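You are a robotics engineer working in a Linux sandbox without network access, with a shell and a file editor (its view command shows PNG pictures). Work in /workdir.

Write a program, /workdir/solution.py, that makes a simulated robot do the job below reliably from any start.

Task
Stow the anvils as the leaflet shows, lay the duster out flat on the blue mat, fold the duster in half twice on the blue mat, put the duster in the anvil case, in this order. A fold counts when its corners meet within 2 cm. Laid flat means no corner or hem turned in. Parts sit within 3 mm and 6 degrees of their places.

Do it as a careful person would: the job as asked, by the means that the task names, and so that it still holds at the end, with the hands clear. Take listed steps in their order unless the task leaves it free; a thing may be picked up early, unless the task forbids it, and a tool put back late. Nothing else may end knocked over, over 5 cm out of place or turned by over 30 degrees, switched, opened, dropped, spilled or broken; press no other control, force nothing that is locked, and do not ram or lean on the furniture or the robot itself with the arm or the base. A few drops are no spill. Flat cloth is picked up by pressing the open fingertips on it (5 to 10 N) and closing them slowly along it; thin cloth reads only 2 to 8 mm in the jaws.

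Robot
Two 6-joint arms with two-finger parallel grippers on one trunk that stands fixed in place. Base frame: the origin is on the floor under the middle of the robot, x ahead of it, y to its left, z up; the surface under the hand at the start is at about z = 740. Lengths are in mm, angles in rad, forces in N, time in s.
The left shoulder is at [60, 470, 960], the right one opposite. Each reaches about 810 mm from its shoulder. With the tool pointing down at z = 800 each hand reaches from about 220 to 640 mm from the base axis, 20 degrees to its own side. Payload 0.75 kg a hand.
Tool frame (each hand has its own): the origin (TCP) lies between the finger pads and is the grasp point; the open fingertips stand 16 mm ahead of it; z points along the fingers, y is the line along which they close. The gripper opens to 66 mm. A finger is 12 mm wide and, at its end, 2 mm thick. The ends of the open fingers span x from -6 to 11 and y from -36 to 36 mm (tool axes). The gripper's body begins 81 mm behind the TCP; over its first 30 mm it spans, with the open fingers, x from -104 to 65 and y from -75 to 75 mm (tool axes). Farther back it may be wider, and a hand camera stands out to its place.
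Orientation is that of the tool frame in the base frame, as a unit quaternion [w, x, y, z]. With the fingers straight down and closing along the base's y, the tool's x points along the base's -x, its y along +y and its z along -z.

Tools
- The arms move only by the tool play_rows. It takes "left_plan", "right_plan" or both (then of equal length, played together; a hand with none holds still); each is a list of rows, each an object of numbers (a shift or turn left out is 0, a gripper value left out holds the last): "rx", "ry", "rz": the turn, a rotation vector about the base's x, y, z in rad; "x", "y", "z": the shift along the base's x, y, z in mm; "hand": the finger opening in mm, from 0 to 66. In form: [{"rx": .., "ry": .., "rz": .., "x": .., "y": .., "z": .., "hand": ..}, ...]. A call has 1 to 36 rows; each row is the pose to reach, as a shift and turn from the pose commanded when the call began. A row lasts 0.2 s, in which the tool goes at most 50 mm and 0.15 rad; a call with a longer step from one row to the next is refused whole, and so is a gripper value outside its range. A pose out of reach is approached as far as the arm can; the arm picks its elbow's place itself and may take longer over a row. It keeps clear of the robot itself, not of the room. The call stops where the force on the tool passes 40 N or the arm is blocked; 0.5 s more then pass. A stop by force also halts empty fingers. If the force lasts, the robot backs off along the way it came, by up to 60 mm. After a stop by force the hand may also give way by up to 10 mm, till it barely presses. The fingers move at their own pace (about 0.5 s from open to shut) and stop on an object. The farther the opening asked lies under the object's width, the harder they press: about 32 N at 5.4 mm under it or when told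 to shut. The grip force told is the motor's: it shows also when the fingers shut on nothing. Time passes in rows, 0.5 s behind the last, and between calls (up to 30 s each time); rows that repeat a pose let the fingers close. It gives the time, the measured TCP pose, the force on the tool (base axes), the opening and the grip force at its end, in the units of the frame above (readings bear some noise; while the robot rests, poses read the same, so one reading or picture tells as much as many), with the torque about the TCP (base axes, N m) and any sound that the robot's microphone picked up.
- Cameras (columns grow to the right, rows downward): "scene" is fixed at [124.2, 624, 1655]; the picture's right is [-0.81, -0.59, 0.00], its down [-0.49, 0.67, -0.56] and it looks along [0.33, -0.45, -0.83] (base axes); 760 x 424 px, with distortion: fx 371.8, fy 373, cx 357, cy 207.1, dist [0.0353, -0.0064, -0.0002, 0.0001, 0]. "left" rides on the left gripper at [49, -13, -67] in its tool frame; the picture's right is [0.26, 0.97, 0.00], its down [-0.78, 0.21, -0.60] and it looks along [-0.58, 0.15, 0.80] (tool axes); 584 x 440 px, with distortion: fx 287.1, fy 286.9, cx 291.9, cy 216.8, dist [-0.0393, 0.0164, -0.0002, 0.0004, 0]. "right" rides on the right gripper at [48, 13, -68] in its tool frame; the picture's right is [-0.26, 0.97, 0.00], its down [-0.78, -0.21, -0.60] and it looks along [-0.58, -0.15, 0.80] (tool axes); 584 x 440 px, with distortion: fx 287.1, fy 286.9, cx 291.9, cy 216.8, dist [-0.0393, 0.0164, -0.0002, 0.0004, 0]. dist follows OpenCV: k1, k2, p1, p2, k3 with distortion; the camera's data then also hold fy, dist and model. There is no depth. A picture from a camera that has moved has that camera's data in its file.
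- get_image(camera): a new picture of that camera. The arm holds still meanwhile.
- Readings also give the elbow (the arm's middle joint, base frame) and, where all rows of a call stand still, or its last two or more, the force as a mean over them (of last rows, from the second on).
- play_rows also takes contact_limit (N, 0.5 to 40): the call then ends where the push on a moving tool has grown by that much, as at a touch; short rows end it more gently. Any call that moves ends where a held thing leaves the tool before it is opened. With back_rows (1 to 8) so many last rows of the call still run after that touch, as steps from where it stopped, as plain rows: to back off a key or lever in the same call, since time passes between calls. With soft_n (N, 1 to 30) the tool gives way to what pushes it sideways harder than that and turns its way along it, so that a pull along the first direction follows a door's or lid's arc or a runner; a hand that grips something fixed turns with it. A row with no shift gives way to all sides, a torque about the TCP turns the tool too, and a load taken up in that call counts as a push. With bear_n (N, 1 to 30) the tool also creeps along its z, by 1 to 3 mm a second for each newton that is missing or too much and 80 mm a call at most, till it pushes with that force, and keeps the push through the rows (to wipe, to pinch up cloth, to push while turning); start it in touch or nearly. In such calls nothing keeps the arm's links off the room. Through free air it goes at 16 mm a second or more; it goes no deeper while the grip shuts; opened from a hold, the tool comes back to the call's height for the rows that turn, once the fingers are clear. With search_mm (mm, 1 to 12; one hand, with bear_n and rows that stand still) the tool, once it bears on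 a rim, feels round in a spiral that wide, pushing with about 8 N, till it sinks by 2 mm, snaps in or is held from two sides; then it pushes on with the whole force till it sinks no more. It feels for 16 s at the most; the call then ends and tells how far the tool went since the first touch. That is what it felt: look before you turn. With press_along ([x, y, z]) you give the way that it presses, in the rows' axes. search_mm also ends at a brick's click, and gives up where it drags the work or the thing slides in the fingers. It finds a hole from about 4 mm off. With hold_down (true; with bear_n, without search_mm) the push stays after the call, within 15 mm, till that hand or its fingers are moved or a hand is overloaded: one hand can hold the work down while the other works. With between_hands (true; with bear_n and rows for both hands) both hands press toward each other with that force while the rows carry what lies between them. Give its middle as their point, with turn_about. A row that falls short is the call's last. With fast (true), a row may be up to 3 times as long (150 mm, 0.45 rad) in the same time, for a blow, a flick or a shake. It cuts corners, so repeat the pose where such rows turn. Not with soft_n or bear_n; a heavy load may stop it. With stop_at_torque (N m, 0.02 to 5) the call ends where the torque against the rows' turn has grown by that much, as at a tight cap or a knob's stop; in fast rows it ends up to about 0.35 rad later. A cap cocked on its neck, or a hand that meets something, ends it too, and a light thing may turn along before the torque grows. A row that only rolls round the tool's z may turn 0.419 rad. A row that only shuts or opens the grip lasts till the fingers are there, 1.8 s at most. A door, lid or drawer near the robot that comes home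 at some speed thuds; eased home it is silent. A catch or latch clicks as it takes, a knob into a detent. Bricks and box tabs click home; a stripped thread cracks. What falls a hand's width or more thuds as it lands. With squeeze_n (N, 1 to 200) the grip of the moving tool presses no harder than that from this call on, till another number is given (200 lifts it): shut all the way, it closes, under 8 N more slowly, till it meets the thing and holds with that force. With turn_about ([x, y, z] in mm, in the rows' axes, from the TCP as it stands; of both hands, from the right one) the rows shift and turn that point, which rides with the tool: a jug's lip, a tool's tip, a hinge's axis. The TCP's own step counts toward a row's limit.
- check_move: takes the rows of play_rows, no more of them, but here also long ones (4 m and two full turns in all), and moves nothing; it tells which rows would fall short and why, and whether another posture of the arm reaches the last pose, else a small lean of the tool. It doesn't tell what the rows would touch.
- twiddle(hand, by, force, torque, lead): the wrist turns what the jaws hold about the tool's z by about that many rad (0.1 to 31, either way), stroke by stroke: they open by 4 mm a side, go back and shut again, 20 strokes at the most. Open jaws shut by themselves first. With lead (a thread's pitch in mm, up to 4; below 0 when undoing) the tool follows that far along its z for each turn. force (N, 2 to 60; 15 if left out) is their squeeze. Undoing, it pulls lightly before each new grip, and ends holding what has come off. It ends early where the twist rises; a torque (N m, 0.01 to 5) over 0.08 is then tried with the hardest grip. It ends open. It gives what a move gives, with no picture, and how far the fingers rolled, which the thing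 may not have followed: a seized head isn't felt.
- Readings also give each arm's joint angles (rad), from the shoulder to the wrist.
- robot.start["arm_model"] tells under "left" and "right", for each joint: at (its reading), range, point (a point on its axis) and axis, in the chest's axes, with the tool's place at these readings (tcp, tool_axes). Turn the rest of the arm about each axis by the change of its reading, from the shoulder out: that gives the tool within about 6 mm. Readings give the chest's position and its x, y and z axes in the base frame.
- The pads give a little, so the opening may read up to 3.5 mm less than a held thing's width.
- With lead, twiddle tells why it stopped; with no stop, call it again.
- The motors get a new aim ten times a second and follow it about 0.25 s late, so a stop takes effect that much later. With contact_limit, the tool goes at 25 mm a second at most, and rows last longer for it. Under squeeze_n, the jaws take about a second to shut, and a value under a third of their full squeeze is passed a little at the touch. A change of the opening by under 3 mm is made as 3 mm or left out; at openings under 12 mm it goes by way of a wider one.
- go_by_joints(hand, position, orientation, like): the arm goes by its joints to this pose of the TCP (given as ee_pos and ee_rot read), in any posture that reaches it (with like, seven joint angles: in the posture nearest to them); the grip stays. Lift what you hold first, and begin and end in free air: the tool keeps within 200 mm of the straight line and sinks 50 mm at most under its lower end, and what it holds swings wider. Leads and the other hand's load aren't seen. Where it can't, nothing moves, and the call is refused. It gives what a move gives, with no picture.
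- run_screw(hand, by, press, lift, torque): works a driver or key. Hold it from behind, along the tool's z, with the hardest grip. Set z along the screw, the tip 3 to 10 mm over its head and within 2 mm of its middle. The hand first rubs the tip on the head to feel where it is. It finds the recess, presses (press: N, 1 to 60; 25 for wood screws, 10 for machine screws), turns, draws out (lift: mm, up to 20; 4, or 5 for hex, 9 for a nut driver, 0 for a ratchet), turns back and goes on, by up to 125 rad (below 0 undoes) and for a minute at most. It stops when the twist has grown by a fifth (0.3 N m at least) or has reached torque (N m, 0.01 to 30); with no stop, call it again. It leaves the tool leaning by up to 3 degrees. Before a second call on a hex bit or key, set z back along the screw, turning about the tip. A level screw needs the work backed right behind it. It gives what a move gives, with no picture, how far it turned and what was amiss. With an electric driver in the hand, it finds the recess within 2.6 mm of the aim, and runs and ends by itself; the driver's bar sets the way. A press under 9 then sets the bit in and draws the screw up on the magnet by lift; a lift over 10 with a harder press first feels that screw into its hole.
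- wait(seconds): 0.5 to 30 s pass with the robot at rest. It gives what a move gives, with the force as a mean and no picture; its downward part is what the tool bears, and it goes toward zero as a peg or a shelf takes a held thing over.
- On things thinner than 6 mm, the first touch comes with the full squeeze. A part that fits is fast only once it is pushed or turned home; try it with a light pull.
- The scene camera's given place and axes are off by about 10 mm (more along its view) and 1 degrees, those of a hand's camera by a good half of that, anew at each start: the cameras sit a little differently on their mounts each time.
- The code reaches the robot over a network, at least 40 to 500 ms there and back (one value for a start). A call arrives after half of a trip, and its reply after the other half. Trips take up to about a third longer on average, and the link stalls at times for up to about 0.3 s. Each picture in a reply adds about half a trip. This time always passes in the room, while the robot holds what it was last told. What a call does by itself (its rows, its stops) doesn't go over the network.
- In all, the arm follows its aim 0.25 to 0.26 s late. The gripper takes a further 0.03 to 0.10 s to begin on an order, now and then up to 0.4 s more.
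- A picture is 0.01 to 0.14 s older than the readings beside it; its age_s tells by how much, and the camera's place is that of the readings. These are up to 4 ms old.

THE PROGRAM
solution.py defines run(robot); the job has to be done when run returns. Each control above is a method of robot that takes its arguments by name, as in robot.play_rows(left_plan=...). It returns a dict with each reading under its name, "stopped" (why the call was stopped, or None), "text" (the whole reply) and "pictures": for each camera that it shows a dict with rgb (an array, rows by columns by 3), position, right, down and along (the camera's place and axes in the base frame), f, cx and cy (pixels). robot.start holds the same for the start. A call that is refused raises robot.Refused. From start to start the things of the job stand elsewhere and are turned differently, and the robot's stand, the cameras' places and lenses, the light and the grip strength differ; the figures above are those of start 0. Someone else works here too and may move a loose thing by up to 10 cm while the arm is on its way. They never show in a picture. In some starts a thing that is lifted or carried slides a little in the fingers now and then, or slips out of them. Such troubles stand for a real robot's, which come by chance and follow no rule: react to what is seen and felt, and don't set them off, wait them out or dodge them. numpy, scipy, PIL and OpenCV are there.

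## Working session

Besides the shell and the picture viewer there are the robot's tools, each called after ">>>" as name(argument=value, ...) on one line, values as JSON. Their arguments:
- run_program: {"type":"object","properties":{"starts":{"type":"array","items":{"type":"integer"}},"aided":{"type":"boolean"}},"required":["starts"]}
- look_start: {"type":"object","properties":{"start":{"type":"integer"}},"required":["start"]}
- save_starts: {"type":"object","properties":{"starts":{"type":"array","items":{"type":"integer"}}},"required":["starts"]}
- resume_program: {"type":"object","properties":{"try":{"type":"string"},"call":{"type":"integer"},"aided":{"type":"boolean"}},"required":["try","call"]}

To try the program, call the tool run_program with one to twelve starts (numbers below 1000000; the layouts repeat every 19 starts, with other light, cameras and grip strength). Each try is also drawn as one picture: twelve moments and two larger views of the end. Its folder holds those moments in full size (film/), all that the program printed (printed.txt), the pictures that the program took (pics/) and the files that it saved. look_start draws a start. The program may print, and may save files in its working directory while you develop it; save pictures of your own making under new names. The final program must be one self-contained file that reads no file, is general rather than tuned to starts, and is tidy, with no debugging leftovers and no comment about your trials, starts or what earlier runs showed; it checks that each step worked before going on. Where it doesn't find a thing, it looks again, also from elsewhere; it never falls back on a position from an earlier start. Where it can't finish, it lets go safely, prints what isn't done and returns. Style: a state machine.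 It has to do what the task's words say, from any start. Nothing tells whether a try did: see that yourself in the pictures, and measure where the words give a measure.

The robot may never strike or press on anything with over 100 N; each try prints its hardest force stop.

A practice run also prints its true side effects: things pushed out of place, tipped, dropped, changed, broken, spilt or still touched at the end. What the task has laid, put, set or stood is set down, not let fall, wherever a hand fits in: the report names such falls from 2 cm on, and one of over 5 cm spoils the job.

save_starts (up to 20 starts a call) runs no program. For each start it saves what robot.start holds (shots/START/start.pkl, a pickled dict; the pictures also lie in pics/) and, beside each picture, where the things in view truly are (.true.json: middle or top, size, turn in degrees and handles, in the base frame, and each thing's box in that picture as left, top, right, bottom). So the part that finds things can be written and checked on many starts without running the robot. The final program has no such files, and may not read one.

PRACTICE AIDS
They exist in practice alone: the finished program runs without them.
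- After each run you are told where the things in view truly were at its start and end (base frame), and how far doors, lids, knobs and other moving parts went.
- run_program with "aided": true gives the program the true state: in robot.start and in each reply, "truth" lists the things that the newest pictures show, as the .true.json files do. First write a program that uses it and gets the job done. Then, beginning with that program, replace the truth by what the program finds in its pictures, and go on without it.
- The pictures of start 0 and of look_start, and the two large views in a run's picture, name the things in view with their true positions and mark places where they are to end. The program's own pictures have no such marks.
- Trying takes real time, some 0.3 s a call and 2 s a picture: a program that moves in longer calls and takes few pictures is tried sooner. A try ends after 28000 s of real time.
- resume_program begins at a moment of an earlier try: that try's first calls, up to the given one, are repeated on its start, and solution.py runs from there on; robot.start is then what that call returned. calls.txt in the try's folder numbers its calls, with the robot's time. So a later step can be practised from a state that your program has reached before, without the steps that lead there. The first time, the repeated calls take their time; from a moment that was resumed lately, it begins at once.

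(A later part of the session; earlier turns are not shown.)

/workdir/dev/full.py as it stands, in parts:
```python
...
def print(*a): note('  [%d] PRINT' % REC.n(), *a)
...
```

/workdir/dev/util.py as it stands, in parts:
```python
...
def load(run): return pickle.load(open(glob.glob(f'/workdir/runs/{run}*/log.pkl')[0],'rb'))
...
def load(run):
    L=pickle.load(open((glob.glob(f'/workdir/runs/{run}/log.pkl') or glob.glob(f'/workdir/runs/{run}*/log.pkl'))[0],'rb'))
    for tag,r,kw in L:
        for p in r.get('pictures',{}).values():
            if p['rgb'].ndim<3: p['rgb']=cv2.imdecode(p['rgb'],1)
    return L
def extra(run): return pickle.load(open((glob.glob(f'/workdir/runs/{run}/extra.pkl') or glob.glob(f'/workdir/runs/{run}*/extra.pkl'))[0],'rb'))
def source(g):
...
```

```bash
cd /workdir; cat dev/bite.py; ls -d runs/068* runs/066* runs/067* | tr '\n' ' '; python dev/bite.py 068 066 2>&1 | cut -c1-200 | head -70
```

```text
import sys,re; sys.path.insert(0,'dev')
from util import *
source(globals()); ims=[];lab=[]
for d in sorted(sum((glob.glob('runs/'+a+'*') for a in sys.argv[1:]),[])):
    t=open(d+'/trace.txt').read(); m=re.search(r'^(\d+) second_fold',t,re.M)
    if not m or 'corner=1' in t: continue
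    L=load(d[5:]); n=int(m.group(1)); X=extra(d[5:])
    w=[i for i in range(n,len(L)) if L[i][0]=='wait' or L[i][1]['stopped'] and 'force' in L[i][1]['stopped']]
    if not w: continue
    w=w[0]; j=max(a for a in X if isinstance(a,int) and a<w); c=Calibration(L[0][1]); c.state[:]=X[j]['state']; a=c.arms['left']; out=[]
    for i in range(j+1,w+(L[w][0]!='wait')):
        a.read(L[i][1]); p,A=a.pose(); lo=lambda s:min((p+A@(x,s*a.gap/2,16) for x in(-2,10)),key=lambda q:q[2])
        inn,o=lo(-1),lo(1)
        if 'hand' not in L[i][2]['left_plan'][0]: y0=inn[1]; out=[]
        out.append('%2.0f:%+3.0f %.0f/%.0f F%+.0f,%.0f'%(a.gap,inn[1]-y0,inn[2]-742,o[2]-742,a.force[1],a.force[2]))
    print(d[5:8],d[-2:],'tilt %.0f sq %.0f'%(np.arcsin(A[0,2])/DEG,L[w][1]['left_grasp_force']),' | '.join(out))
    for i in range(w,min(w+4,len(L))):
        if 'left' in L[i][1].get('pictures',{}): ims.append(L[i][1]['pictures']['left']['rgb'][:300]); lab.append(d[-2:]+' %.1f'%L[i][1].get('left_finger_gap',a.gap)); break
sheet(ims,'tmp/a.png',3,lab,0.8)
runs/066_start57 runs/066_start58 runs/066_start59 runs/066_start60 runs/066_start62 runs/066_start66 runs/066_start67 runs/066_start70 runs/066_start71 runs/066_start72 runs/066_start73 runs/066_start74 runs/067_start78 runs/067_start80 runs/067_start81 runs/067_start82 runs/067_start83 runs/067_start84 runs/067_start85 runs/067_start87 runs/067_start88 runs/067_start89 runs/067_start92 runs/067_start94 runs/068_start76 runs/068_start79 runs/068_start81 runs/068_start83 runs/068_start84 runs/068_start85 runs/068_start86 runs/068_start88 runs/068_start89 runs/068_start90 runs/068_start91 runs/068_start92 066 60 tilt 7 sq 15 50: +0 7/1 F-5,9 | 47: -2 7/1 F+11,7 | 38: +1 6/1 F-8,2 | 31: -3 7/1 F+3,-2 | 22: -2 7/1 F-8,1 | 12: +1 6/1 F-4,3 |  7: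 -7 8/5 F+8,8
066 71 tilt 21 sq 10 50: +0 7/2 F-3,11 | 46: +2 7/2 F+3,9 | 37: +7 7/2 F+7,10 | 29: +9 7/2 F-3,9 | 20: +3 8/3 F+0,8 | 12: -0 8/4 F+2,8 |  3:-10 4/4 F-2,7
066 72 tilt 31 sq 22 50: +0 7/1 F-5,10 | 47: +2 6/1 F+12,14 | 37: +3 6/1 F-6,4 | 30: -1 6/1 F-1,11 | 20: +1 7/1 F+2,-0 | 12: -5 6/2 F+3,1 |  8: -8 8/5 F+10,5
066 74 tilt 32 sq 16 50: +0 7/1 F+2,11 | 47: +3 6/1 F+11,13 | 40: +6 5/0 F+5,19 | 31: +3 7/1 F+7,19 | 23: +0 6/0 F+6,20 | 13: -0 6/1 F+1,1 |  8: -9 6/4 F+12,5
068 76 tilt 0 sq 2 50: +0 6/1 F-3,12 | 47: +2 6/1 F+1,18 | 39: +5 6/1 F+4,15 | 29: +4 6/1 F+1,14 | 21: +7 5/1 F+2,1
068 79 tilt 0 sq 24 51: +0 6/1 F-4,9 | 47: +1 6/2 F+14,10 | 36: +4 5/0 F+3,10 | 29: -5 6/1 F-1,2 | 21: -2 5/1 F-10,3 | 13: +1 6/2 F-3,-0 |  7: +2 4/2 F+14,9
068 81 tilt 33 sq 27 50: +0 6/-0 F-8,9 | 47: -2 7/-0 F-1,10 | 37: +1 6/-0 F-1,10 | 30: +1 7/1 F-2,9 | 21: +0 5/1 F+1,12 | 13: -1 3/0 F-2,5 |  7: -0 3/1 F-4,7
068 83 tilt 16 sq 23 51: +0 5/0 F-9,8 | 46: -5 7/1 F+0,1 | 38: -3 6/1 F+2,-1 | 31: -4 6/1 F-12,1 | 20: -3 5/1 F-12,-4 | 12: -3 7/5 F-14,-4 |  8: -5 6/4 F-6,1
068 84 tilt 32 sq 22 50: +0 8/1 F+3,10 | 46: -2 7/-0 F-3,11 | 38: +2 8/1 F-4,11 | 31: +1 7/1 F+5,8 | 22: +1 7/2 F+6,10 | 13: +2 4/1 F-1,8 |  5: -1 4/3 F-2,6
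068 85 tilt 17 sq 30 50: +0 6/1 F-6,11 | 46: -2 7/1 F+14,8 | 38: +0 6/1 F-3,9 | 30: -0 6/1 F-4,8 | 20: +3 5/1 F+7,7 | 12: -2 5/2 F+0,4 |  7: -1 4/2 F-3,5
068 86 tilt 16 sq 8 50: +0 6/1 F-8,8 | 46: -5 7/1 F-9,-2 | 39: -4 6/1 F-10,1 | 31: -5 8/3 F-10,1 | 21: -2 6/1 F-14,-2 | 13: +3 5/2 F-11,0 |  4: -6 5/4 F+12,8
068 88 tilt 34 sq 26 50: +0 8/0 F-4,10 | 46: -3 9/1 F+0,6 | 38: -3 9/2 F+8,6 | 30: -2 7/1 F+5,8 | 20: -3 6/0 F+3,6 | 13: -3 5/1 F-3,8 |  7: -4 4/1 F-3,5
068 89 tilt 30 sq 16 50: +0 6/1 F-6,12 | 48: +1 7/1 F+4,15 | 39: +1 7/1 F+4,13 | 31: +1 6/1 F+3,13 | 20: +0 6/2 F-2,1 | 11:-13 9/6 F+11,3 |  7: -7 9/7 F+11,2
068 90 tilt 34 sq 1 50: +0 7/1 F-8,10 | 47: +0 7/0 F+3,14 | 38: -0 7/1 F+8,13 | 30: +3 6/0 F+0,3
068 91 tilt 15 sq 2 50: +0 6/1 F-10,11 | 47: +2 6/0 F+11,15 | 40: +3 6/0 F-1,17 | 34: +6 6/1 F-1,3
068 92 tilt 19 sq 34 51: +0 6/1 F-10,9 | 47: -1 7/2 F-8,7 | 39: -5 7/1 F-4,2 | 30: -2 7/2 F+9,9 | 23: -3 7/2 F-12,4 | 14: +2 6/2 F-7,7 |  9: -0 5/2 F+15,10
```

View /workdir/tmp/a.png

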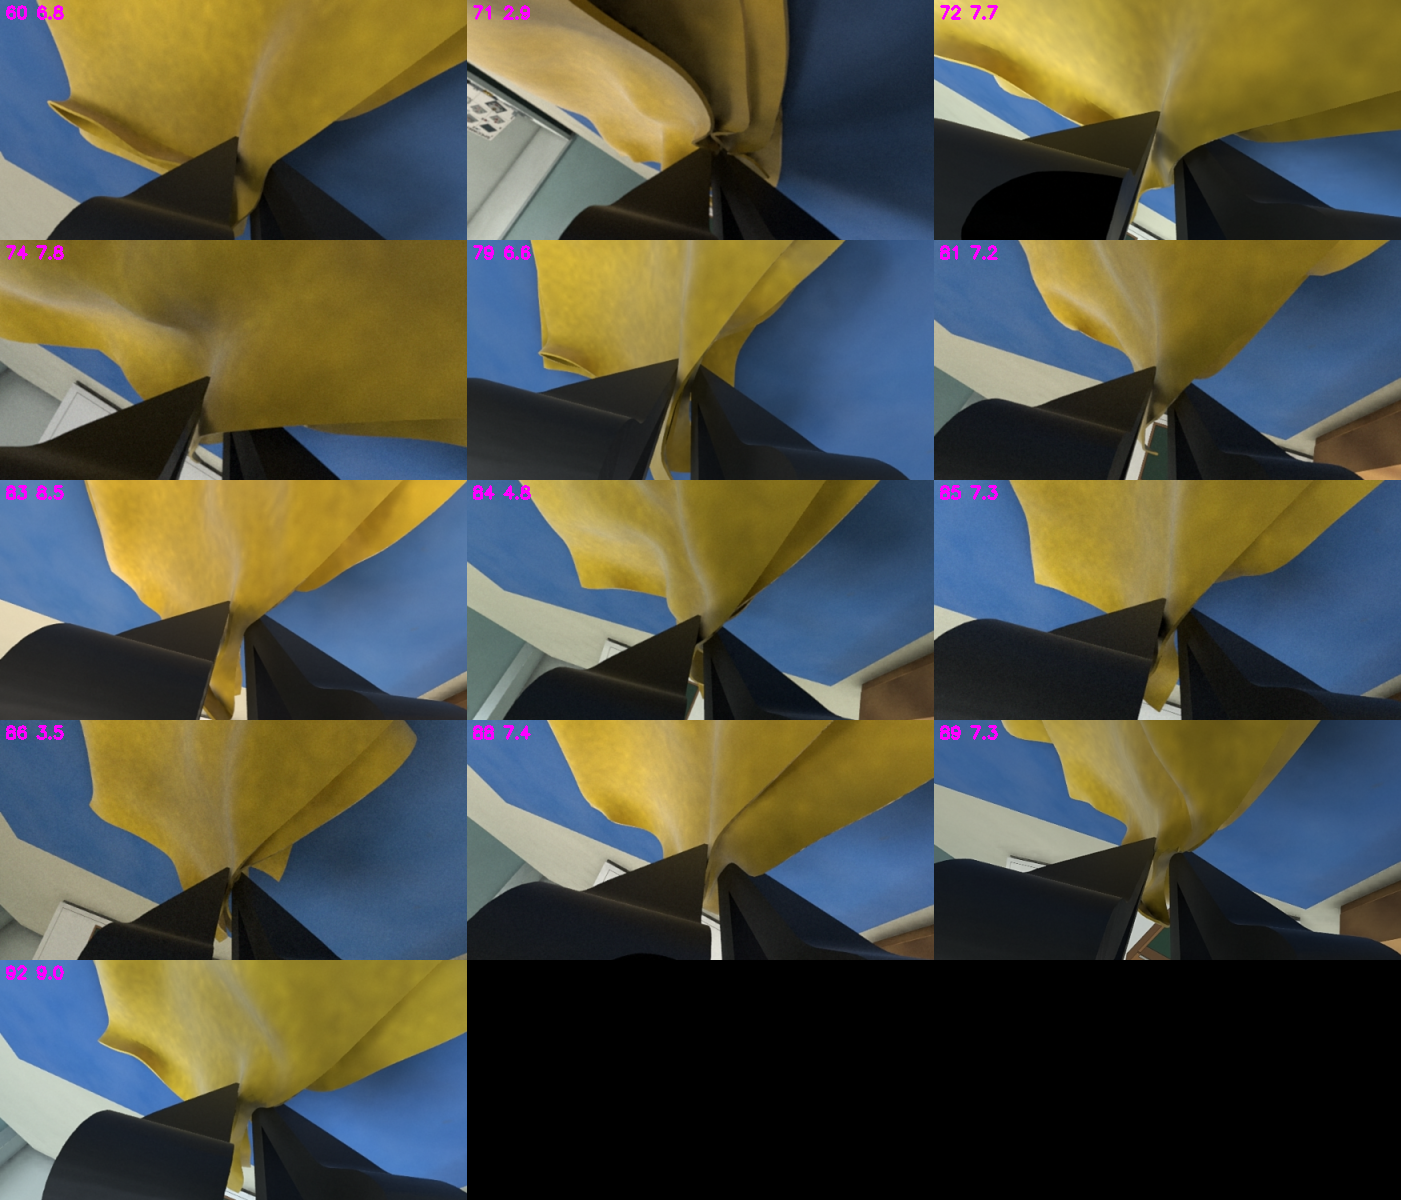

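```bash
cd /workdir; cat > tmp/q.py <<'E'
import sys; sys.path.insert(0,'dev')
from util import *
source(globals())
for r in ['068_start76','068_start90','068_start91','067_start83']:
    L=load(r)
    for i,l in enumerate(L):
        if l[1].get('stopped') and 'force' in l[1]['stopped']:
            print(r,i,l[1]['stopped'][:330])
            for k in range(i-4,i+1):
                print('   ',np.round(np.array(L[k][1]['left_joint angles'])[[0,1,3,4,5,6]]*1000),L[k][1]['left_force'],L[k][1]['left_moment'],L[k][1]['left_finger_gap'],L[k][1]['left_grasp_force'])
            print([{k:round(v,3) for k,v in x.items()} for x in l[2]['left_plan']])
E
python tmp/q.py
```

```text
068_start76 127 stopped in row 2 (left hand): the force on the tool passed its limit at 40 N (the readings are from after the stop); the commanded pose is now the measured one
    [ 623. 1154.  646.   21. 1257.  585.] [5.4, -3.0, 12.3] [0.49, 0.41, 0.06] 50.0 0.8
    [ 614. 1164.  627.   42. 1267.  593.] [0.8, 0.9, 17.7] [0.8, 0.35, 0.24] 47.2 3.9
    [ 607. 1161.  635.   61. 1251.  592.] [-3.9, 4.5, 15.1] [0.68, 0.3, 0.21] 39.2 3.3
    [ 602. 1159.  642.   94. 1220.  564.] [3.9, 1.2, 14.2] [0.55, 0.49, 0.03] 28.8 2.8
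    [ 600. 1157.  649.  105. 1210.  557.] [-3.0, 2.2, 1.0] [-0.24, -0.04, 0.03] 20.9 2.0
[{'x': -0.951, 'y': -4.617, 'z': -0.957, 'rx': -0.024, 'ry': 0.003, 'rz': -0.002, 'hand': 25.7}, {'x': -1.822, 'y': -5.748, 'z': -1.787, 'rx': -0.031, 'ry': 0.006, 'rz': -0.002, 'hand': 21.7}]
068_start90 131 stopped in row 2 (left hand): the force on the tool passed its limit at 40 N (the readings are from after the stop); the commanded pose is now the measured one
    [ 848. 1126.  813. -450.  721. 1077.] [0.9, -2.0, 3.6] [0.13, 0.14, 0.09] 49.6 0.1
    [ 848. 1122.  822. -459.  710. 1082.] [4.7, -8.0, 9.5] [0.56, 0.19, 0.22] 50.0 1.0
    [ 843. 1119.  831. -438.  688. 1065.] [-4.3, 2.9, 14.4] [0.83, 0.18, 0.34] 46.9 3.7
    [ 840. 1119.  834. -419.  658. 1058.] [-6.6, 8.3, 13.4] [0.7, 0.18, 0.25] 38.4 2.8
    [ 838. 1121.  834. -415.  649. 1049.] [-0.4, 0.4, 2.6] [0.03, -0.13, -0.06] 29.6 1.0
[{'x': -0.366, 'y': -3.307, 'z': 0.175, 'rx': -0.016, 'ry': -0.002, 'rz': -0.009, 'hand': 33.6}, {'x': -0.568, 'y': -5.044, 'z': 0.304, 'rx': -0.024, 'ry': -0.003, 'rz': -0.014, 'hand': 29.6}]
068_start91 171 stopped in row 1 (left hand): the force on the tool passed its limit at 40 N (the readings are from after the stop); the commanded pose is now the measured one
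    [ 764. 1150.  667. -126. 1058.  789.] [7.0, -7.1, 7.1] [0.38, 0.24, 0.06] 49.6 0.5
    [ 764. 1141.  684. -126. 1042.  791.] [9.4, -10.4, 10.7] [0.49, 0.37, 0.09] 49.6 0.8
    [ 757. 1143.  681. -105. 1045.  785.] [-12.3, 11.1, 14.9] [0.83, 0.34, 0.18] 47.4 4.4
    [ 750. 1138.  693.  -77. 1019.  770.] [1.8, -1.0, 16.8] [0.9, 0.44, 0.14] 39.6 4.8
    [ 750. 1136.  695.  -77. 1016.  771.] [1.4, -1.1, 3.3] [-0.01, 0.04, 0.04] 34.0 1.5
[{'x': -0.157, 'y': -5.175, 'z': 0.557, 'rx': -0.026, 'ry': -0.002, 'rz': -0.007, 'hand': 33.6}, {'x': -0.247, 'y': -6.914, 'z': 0.663, 'rx': -0.035, 'ry': -0.002, 'rz': -0.01, 'hand': 29.6}]
067_start83 148 stopped in row 2 (left hand): the force on the tool passed its limit at 40 N (the readings are from after the stop); the commanded pose is now the measured one
    [ 768. 1141.  682. -145. 1098.  791.] [7.8, -8.6, 5.4] [0.31, 0.32, 0.11] 51.7 0.0
    [ 766. 1134.  698. -145. 1084.  791.] [10.4, -10.9, 8.2] [0.52, 0.25, 0.07] 51.7 0.0
    [ 764. 1129.  709. -143. 1075.  798.] [3.4, -2.0, 14.0] [0.91, 0.45, 0.16] 49.9 4.4
    [ 763. 1133.  705. -122. 1058.  799.] [-15.4, 16.3, 13.3] [0.49, 0.25, 0.12] 41.2 3.0
    [ 764. 1129.  716. -117. 1031.  801.] [5.7, -5.5, 2.6] [-0.14, 0.02, 0.07] 32.2 1.1
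[{'x': -1.539, 'y': -6.337, 'z': -0.368, 'rx': -0.022, 'ry': -0.006, 'rz': -0.005, 'hand': 36.0}, {'x': 1.162, 'y': -5.076, 'z': -0.769, 'rx': -0.037, 'ry': -0.001, 'rz': 0.001, 'hand': 32.0}]
```

```bash
cd /workdir; for d in runs/055* runs/056* runs/057* runs/058* runs/059* runs/061* runs/062*; do echo -n "${d:5:3} "; grep -E "second|stowed|Hitch|hangs|pinched" $d/trace.txt | sed 's/CDA-B//; s/  */ /g; s/\. / /g; s/\.\]/]/g; s/\[ /[/g' | sed -E 's/^[0-9]+ (second_fold|stowed) [0-9.]+ \[[^]]*\] -?[0-9]+/\1/' | tr '\n' ' ' | cut -c1-260; echo; done | grep -E "stowed" | tail -22; sed -n '/def stow_duster/,/def check_stowed/p' tmp/src_062/60_duster.py
```

```text
055 second_fold DCB-A [16 -11] [10 -6] [10 -8] t25 MAX 21   pinched 4.8 max 21  hangs 4.6 max 26 stowed DCB-A [18 -8] [10 -4] [6 -16] t34 MAX 26  
055 second_fold DCB-A [23 -12] [-1 -17] [17 35] t25 MAX 55   pinched 3.9 max 56  hangs 3.7 max 40 stowed DCB-A [23 -21] [0 -12] [20 19] t39 MAX 40  
055 second_fold DCB-A [16 -16] [1 -4] [4 -2] t22 MAX 23   pinched 4.9 max 24  hangs 2.8 max 26 stowed DCB-A [21 -13] [-4 -1] [-2 -10] t34 MAX 28  
055 second_fold DCB-A [40 -9] [14 -4] [16 -2] t20 MAX 44   pinched 3.1 max 46  hangs 3.1 max 43 stowed DCB-A [37 -8] [10 -0] [12 -4] t36 MAX 42  
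056  [56] PRINT Hitch in fold_once: a move fell short second_fold [-8 -8 1] [-9 -6 7] [-27 1 16] t19 MAX 31  second_fold [10 -8 2] [9 -7 8] [-12 -4 18] t19 MAX 27   hangs 3.2 max 24 stowed [10 -1 2] [11 -4 5] [-5 12 16] t31 MAX 25  
056 second_fold [1 -7 1] [13 -10 0] [3 -2 17] t21 MAX 21   hangs 3.0 max 22 stowed [6 1 2] [22 -3 4] [4 0 16] t26 MAX 23  
056  [96] PRINT Hitch in fold_twice: stopped in row 3 (left hand): the held thing left the tool; the commanded pose is now the measured one second_fold [-1 -8 2] [2 -8 11] [-9 7 18] t19 MAX 23   hangs 3.1 max 22 stowed [0 7 3] [7 6 11] [-6 17 19] t30 MAX 26  
056  [67] PRINT Hitch in fold_once: a move fell short second_fold [-15 -8 0] [-5 -0 6] [-17 6 15] t30 MAX 23   hangs 4.2 max 24 stowed [-11 1 1] [2 4 6] [-14 11 16] t36 MAX 24  
056 second_fold [-2 -6 2] [-12 -8 4] [-21 5 15] t19 MAX 26   hangs 2.8 max 32 stowed [4 -1 3] [-6 -3 8] [-20 5 16] t28 MAX 28  
057 second_fold [-11 -5 3] [22 7 11] [3 10 18] t31 MAX 36   hangs 3.1 max 38 stowed [-11 -3 2] [21 19 7] [3 23 15] t39 MAX 39  
057 second_fold [-3 1 2] [24 -1 0] [9 -5 1] t20 MAX 27   hangs 3.8 max 28 stowed [-1 11 2] [26 -0 0] [13 -3 1] t33 MAX 29  
057 second_fold [-4 6 2] [8 14 5] [-6 8 14] t22 MAX 18   hangs 3.0 max 36 stowed [3 21 2] [23 34 0] [10 29 15] t42 MAX 41  
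057 second_fold [-6 -2 2] [8 -7 13] [-6 -2 15] t25 MAX 18   hangs 3.1 max 20 stowed [-6 1 3] [9 -7 11] [-6 3 15] t32 MAX 19  
057 second_fold [-0 3 2] [-1 -9 0] [19 2 11] t29 MAX 25   hangs 4.8 max 27 stowed [-1 4 3] [17 -14 14] [33 -5 14] t33 MAX 37  
057 second_fold [-16 -15 0] [66 30 0] [-41 9 17] t32 MAX 110   hangs 5.5 max 105 stowed [-9 -15 2] [60 20 0] [-34 7 17] t40 MAX 96  
057 second_fold [-2 -0 2] [6 -5 8] [-6 3 12] t28 MAX 15   hangs 7.5 max 18 stowed [9 10 -7] [16 1 -4] [2 15 2] t36 MAX 21  
057 second_fold [-5 1 2] [19 6 6] [3 5 16] t26 MAX 25   hangs 3.3 max 24 stowed [-5 -2 2] [20 -4 4] [2 2 16] t37 MAX 25  
057 second_fold [-12 -7 2] [13 -9 13] [-7 -9 15] t23 MAX 27   hangs 2.7 max 26 stowed [-13 -6 2] [13 -11 9] [-6 -8 15] t31 MAX 27  
057 second_fold [-2 -1 2] [10 6 10] [-7 13 16] t26 MAX 22   hangs 4.0 max 21 stowed [-1 3 2] [13 4 6] [-5 9 15] t34 MAX 21  
057 second_fold [-4 0 2] [24 -6 0] [-2 -7 18] t29 MAX 32   hangs 3.3 max 29 stowed [-1 8 2] [28 -5 0] [6 1 19] t39 MAX 32  
061 second_fold [-2 -0 2] [6 -5 8] [-6 3 12] t28 MAX 15   pinched 4.1 [2 1] [8 -5] [-3 -0]  hangs 3.5 [-0 2] [1 -4] [-4 7]  pinched 3.5 [1 4] [1 -2] [-4 13] stowed [1 5 2] [1 -1 10] [-6 16 15] t35 MAX 23  
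062 second_fold [-2 -0 2] [6 -5 8] [-6 3 12] t28 MAX 15   pinched 3.8 [1 1] [10 -3] [-2 3]  hangs 3.5 [3 6] [5 3] [21 2]  pinched 3.5 [-0 1] [4 -6] [-15 -11] stowed [-0 1 3] [4 -6 9] [-17 -11 17] t40 MAX 26  
    def stow_duster(self):
        """Grip the second crease, which holds all four layers, and tow the duster over the case's wall."""
        arm, rig, case = self.left, self.rig, self.places.case
        outward, deep, gap = -toward(self.outline.yaw()), V.get('deep', 32), V.get('wide', 52)
        edge = self.outline.edge(self.middle + (0, V.get('lane', 5), 0), outward)
        _, axes = pinch_hold(arm, edge - deep * outward, -outward, -np.pi / 2)

        def bite(edge):
            return Bite(at_height(edge - deep * outward, MAT_TOP + 1), axes, outward, 4.0)

        rig.park(self.right)
        rig.reach(moved({arm: bite(edge).hold(gap)}, UP * 60), gap)
        closer = self.glance(arm, MAT_TOP + 12).edge(edge, outward)
        if length((closer - edge)[:2]) > 20:
            raise Hitch("the duster has moved")
        self.gather({arm: bite(closer)}, V.get('press', 3.5), creep=0.0)

        # The duster swings round behind the hand, which turns with it.
        turned = tool_axes(case[2] - 174 * DEG, -8 * DEG)
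        end = Bite(to_base(case, (-35, 74 - deep, FELT_TOP + 10)), turned, toward(np.pi / 2), 4.0)
        start, over = to_own(case, self.holds[arm][0]), WALL_TOP + 14
        path = (
            (start + (-8, 0, 20), 0.0), (at_height(start + (-40, 50, 0), over - 10), 0.35),
            ((-72, min(start[1] + 150, -105), over), 0.75), ((-55, -55, over), 0.95), ((-42, -5, WALL_TOP), 1.0),
        )  # fmt: skip
        stages = [{arm: (to_base(case, point), between(self.holds[arm], end.hold(0), share)[1])} for point, share in path]
        if V.get('hang'):
            turned = tool_axes(case[2] - 90 * DEG, 12 * DEG)
            end = Bite(to_base(case, (-114 + deep, 3, FELT_TOP + 10)), turned, toward(np.pi), 4.0)
            path = [start + (8, 0, 40), start + (55, 0, 110), at_height(start + (85, 10, 0), WALL_TOP + 140), (20, -30, WALL_TOP + 140), (30, 3, WALL_TOP + 135), (32, 3, FELT_TOP + 118), (-5, 3, FELT_TOP + 92), (-50, 3, FELT_TOP + 52)]
            stages = [{arm: (to_base(case, point), between(self.holds[arm], end.hold(0), min(i / 2, 1))[1])} for i, point in enumerate(path)]
        rig.carry(self.holds, *stages[:3], step=12)
        self.check_hold()
        rig.carry(*stages[2:], {arm: end.hold(0)}, step=12)
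        self.check_hold()
        self.holds, self.stage = {}, self.check_stowed
        self.work_fingers({arm: end}, [14, 20, 26, 32], Counter())
        rig.rise([arm], 90)
        return self.stage

    def check_stowed(self):
```

```bash
cd /workdir; cat src/25_outline.py; cat > tmp/q.py <<'E'
import sys; sys.path.insert(0,'dev')
from util import *
source(globals())
for d in sorted(glob.glob('runs/06[678]*')):
    X=extra(d[5:]); f=[v for k,v in X.items() if str(k).startswith('truth:check_first')]; s=[v for k,v in X.items() if str(k).startswith('truth:check_second')]
    if not s: continue
    (C1,T1),(C2,T2)=f[-1],s[0]
    print(d[5:8],d[-2:],'true D,A-B1',(T2[0]-T1[1])[[0,2]].round(),(T2[3]-T1[2])[[0,2]].round(),'C',(T2[1]-T1[1])[0].round(),'seen far r,l',(C2[3]-C1[3])[:2].round(),(C2[0]-C1[0])[:2].round(),'near r,l',((C2[2]-C1[3])[0]+141.5).round(),((C2[1]-C1[0])[0]+141.5).round())
E
python tmp/q.py | sed 's/\. / /g; s/\.\]/]/g; s/  */ /g'
```

```text
class Outline:
    """The duster's outline on a level surface, pieced together from views on a 1 mm grid."""

    def __init__(self, mat, z):
        spans = np.arange(BENCH_FRONT - 6, 290), np.arange(BENCH_RIGHT, 480), [z]
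        self.grid = to_base(mat, np.dstack(np.meshgrid(*spans)))
        self.cloth = np.zeros(self.grid.shape[:2], bool)
        self.range = np.full(self.cloth.shape, np.inf)
        self.points, self.hidden, self.area = np.zeros((0, 3)), np.zeros(0, bool), 0.0

    def add(self, view):
        """Take from a view the cells that no view has shown from about as near."""
        pixels = view.project(self.grid)
        distance = length(self.grid - view.place)
        fresh = view.shows(pixels) & (distance < 0.7 * self.range)
        yellow = sample(ndimage.binary_opening(view.has(YELLOW)).astype(np.float32), pixels)
        self.cloth[fresh], self.range[fresh] = yellow[fresh] > 0.5, distance[fresh]
        mask = cv2.morphologyEx(self.cloth.astype(np.uint8), cv2.MORPH_CLOSE, np.ones((3, 3)))
        loops = cv2.findContours(mask, cv2.RETR_EXTERNAL, cv2.CHAIN_APPROX_NONE)[0]
        if loops:
            loop = max(loops, key=cv2.contourArea)
            cells = loop[:, 0, 1], loop[:, 0, 0]
            self.points, self.area = self.grid[cells], cv2.contourArea(loop)
            self.ranges = ndimage.minimum_filter(self.range, 5)[cells]
            self.hidden = ndimage.maximum_filter(np.isinf(self.range), 5)[cells]
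        return self

    def middle(self):
        return (self.points.min(axis=0) + self.points.max(axis=0)) / 2

    def yaw(self):
        return wrap(cv2.minAreaRect(np.float32(self.points[:, :2]))[2] * DEG, np.pi / 2)

    def fits(self, long, short):
        """Whether the outline is about a rectangle with these sides."""
        sides = sorted(cv2.minAreaRect(np.float32(self.points[:, :2]))[1])
        return np.allclose(sides, (short, long), atol=40) and 0.82 < self.area / (long * short) < 1.18

    def depth(self, point):
        """How far a point lies inside the outline."""
        return cv2.pointPolygonTest(np.float32(self.points[::3, :2]), point[:2].tolist(), True)

    def corner(self, way):
        """The corner that lies farthest along a way, with what the picture's blur takes off it."""
        out = self.points @ way
        tip = out > out.max() - 1.5
        if self.hidden[tip].any():
            raise Hitch("a corner of the duster is hidden")
        return self.points[tip].mean(axis=0) + way * (1.0 + self.ranges[tip].mean() / 250)

    def corners(self):
        """The far left, near left, near right and far right corner."""
        angles = self.yaw() + np.arange(45, 360, 90) * DEG
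        return np.array([self.corner(toward(angle)) for angle in angles])

    def edge(self, point, way):
        """Where the line through a point leaves the outline along a way."""
        offsets = self.points[~self.hidden] - point
        on_line = abs(offsets @ np.cross(way, UP)) < 8
        if not on_line.any():
            raise Hitch("an edge of the duster is hidden")
        return point + way * (offsets[on_line] @ way).max()


066 57 true D,A-B1 [ 4 10] [-2 14] C -3.0 seen far r,l [-4 -0] [5 6] near r,l 13.0 16.0
066 58 true D,A-B1 [-4 2] [-9 16] C -2.0 seen far r,l [-2 1] [-3 3] near r,l 18.0 5.0
066 59 true D,A-B1 [ 0 14] [-1 15] C -5.0 seen far r,l [3 4] [ 9 -2] near r,l 17.0 16.0
066 60 true D,A-B1 [-8 10] [-12 14] C -1.0 seen far r,l [-5 1] [-7 4] near r,l 11.0 2.0
066 62 true D,A-B1 [2 5] [-0 15] C -0.0 seen far r,l [-4 1] [-2 -1] near r,l 11.0 12.0
066 67 true D,A-B1 [1 3] [-3 15] C -3.0 seen far r,l [-3 1] [0 1] near r,l 9.0 14.0
066 70 true D,A-B1 [-25 5] [-2 7] C 0.0 seen far r,l [-5 -0] [-14 10] near r,l 8.0 -0.0
066 71 true D,A-B1 [9 4] [ 8 13] C -1.0 seen far r,l [-3 -7] [ 12 -12] near r,l 17.0 16.0
066 72 true D,A-B1 [-3 5] [-5 14] C 0.0 seen far r,l [-2 1] [-3 0] near r,l 20.0 9.0
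066 74 true D,A-B1 [3 7] [ 2 14] C -2.0 seen far r,l [1 3] [ 6 -0] near r,l 15.0 17.0
067 78 true D,A-B1 [-4 11] [-5 10] C -1.0 seen far r,l [-4 -1] [-1 1] near r,l 10.0 13.0
067 81 true D,A-B1 [31 -2] [13 14] C -6.0 seen far r,l [26 -3] [17 -3] near r,l 23.0 28.0
067 82 true D,A-B1 [3 6] [-3 15] C -1.0 seen far r,l [-1 -1] [ 1 -2] near r,l 12.0 12.0
067 83 true D,A-B1 [-5 10] [-9 11] C -3.0 seen far r,l [1 2] [-4 3] near r,l 7.0 11.0
067 84 true D,A-B1 [15 6] [-1 16] C 3.0 seen far r,l [-0 -1] [ 9 -8] near r,l 19.0 17.0
067 85 true D,A-B1 [19 11] [ 7 18] C -2.0 seen far r,l [-5 -0] [ 24 -18] near r,l 16.0 20.0
067 87 true D,A-B1 [-11 3] [-12 19] C -1.0 seen far r,l [-5 -1] [-4 -2] near r,l -1.0 6.0
067 88 true D,A-B1 [5 0] [23 5] C 1.0 seen far r,l [ 6 -17] [18 -5] near r,l 16.0 21.0
067 89 true D,A-B1 [ 5 11] [-1 15] C -2.0 seen far r,l [14 12] [11 -2] near r,l 16.0 17.0
067 92 true D,A-B1 [-3 15] [-8 14] C -0.0 seen far r,l [-1 -0] [4 0] near r,l 11.0 13.0
068 76 true D,A-B1 [5 7] [10 12] C 3.0 seen far r,l [-4 0] [13 2] near r,l 9.0 17.0
068 79 true D,A-B1 [7 8] [ 5 14] C 5.0 seen far r,l [-12 -0] [8 1] near r,l 9.0 15.0
068 81 true D,A-B1 [ -9 -13] [28 8] C 3.0 seen far r,l [ 4 -6] [ 8 -8] near r,l 12.0 12.0
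068 83 true D,A-B1 [13 8] [11 20] C 1.0 seen far r,l [-2 4] [18 -7] near r,l 17.0 24.0
068 84 true D,A-B1 [24 -1] [19 14] C -5.0 seen far r,l [ 7 -8] [ 24 -11] near r,l 22.0 26.0
068 85 true D,A-B1 [21 11] [24 14] C 5.0 seen far r,l [9 3] [25 -3] near r,l 22.0 21.0
068 86 true D,A-B1 [12 2] [12 18] C -1.0 seen far r,l [ 2 -2] [ 15 -10] near r,l 15.0 21.0
068 88 true D,A-B1 [22 5] [18 16] C 7.0 seen far r,l [-2 -2] [ 24 -15] near r,l 12.0 24.0
068 89 true D,A-B1 [43 -1] [37 14] C 16.0 seen far r,l [25 7] [40 4] near r,l 48.0 35.0
068 90 true D,A-B1 [16 1] [14 16] C 2.0 seen far r,l [ 7 -5] [17 -9] near r,l 15.0 18.0
068 91 true D,A-B1 [-10 2] [ 4 12] C -1.0 seen far r,l [-1 -3] [5 2] near r,l 15.0 11.0
068 92 true D,A-B1 [31 -1] [23 16] C 17.0 seen far r,l [11 1] [30 1] near r,l 20.0 39.0
```

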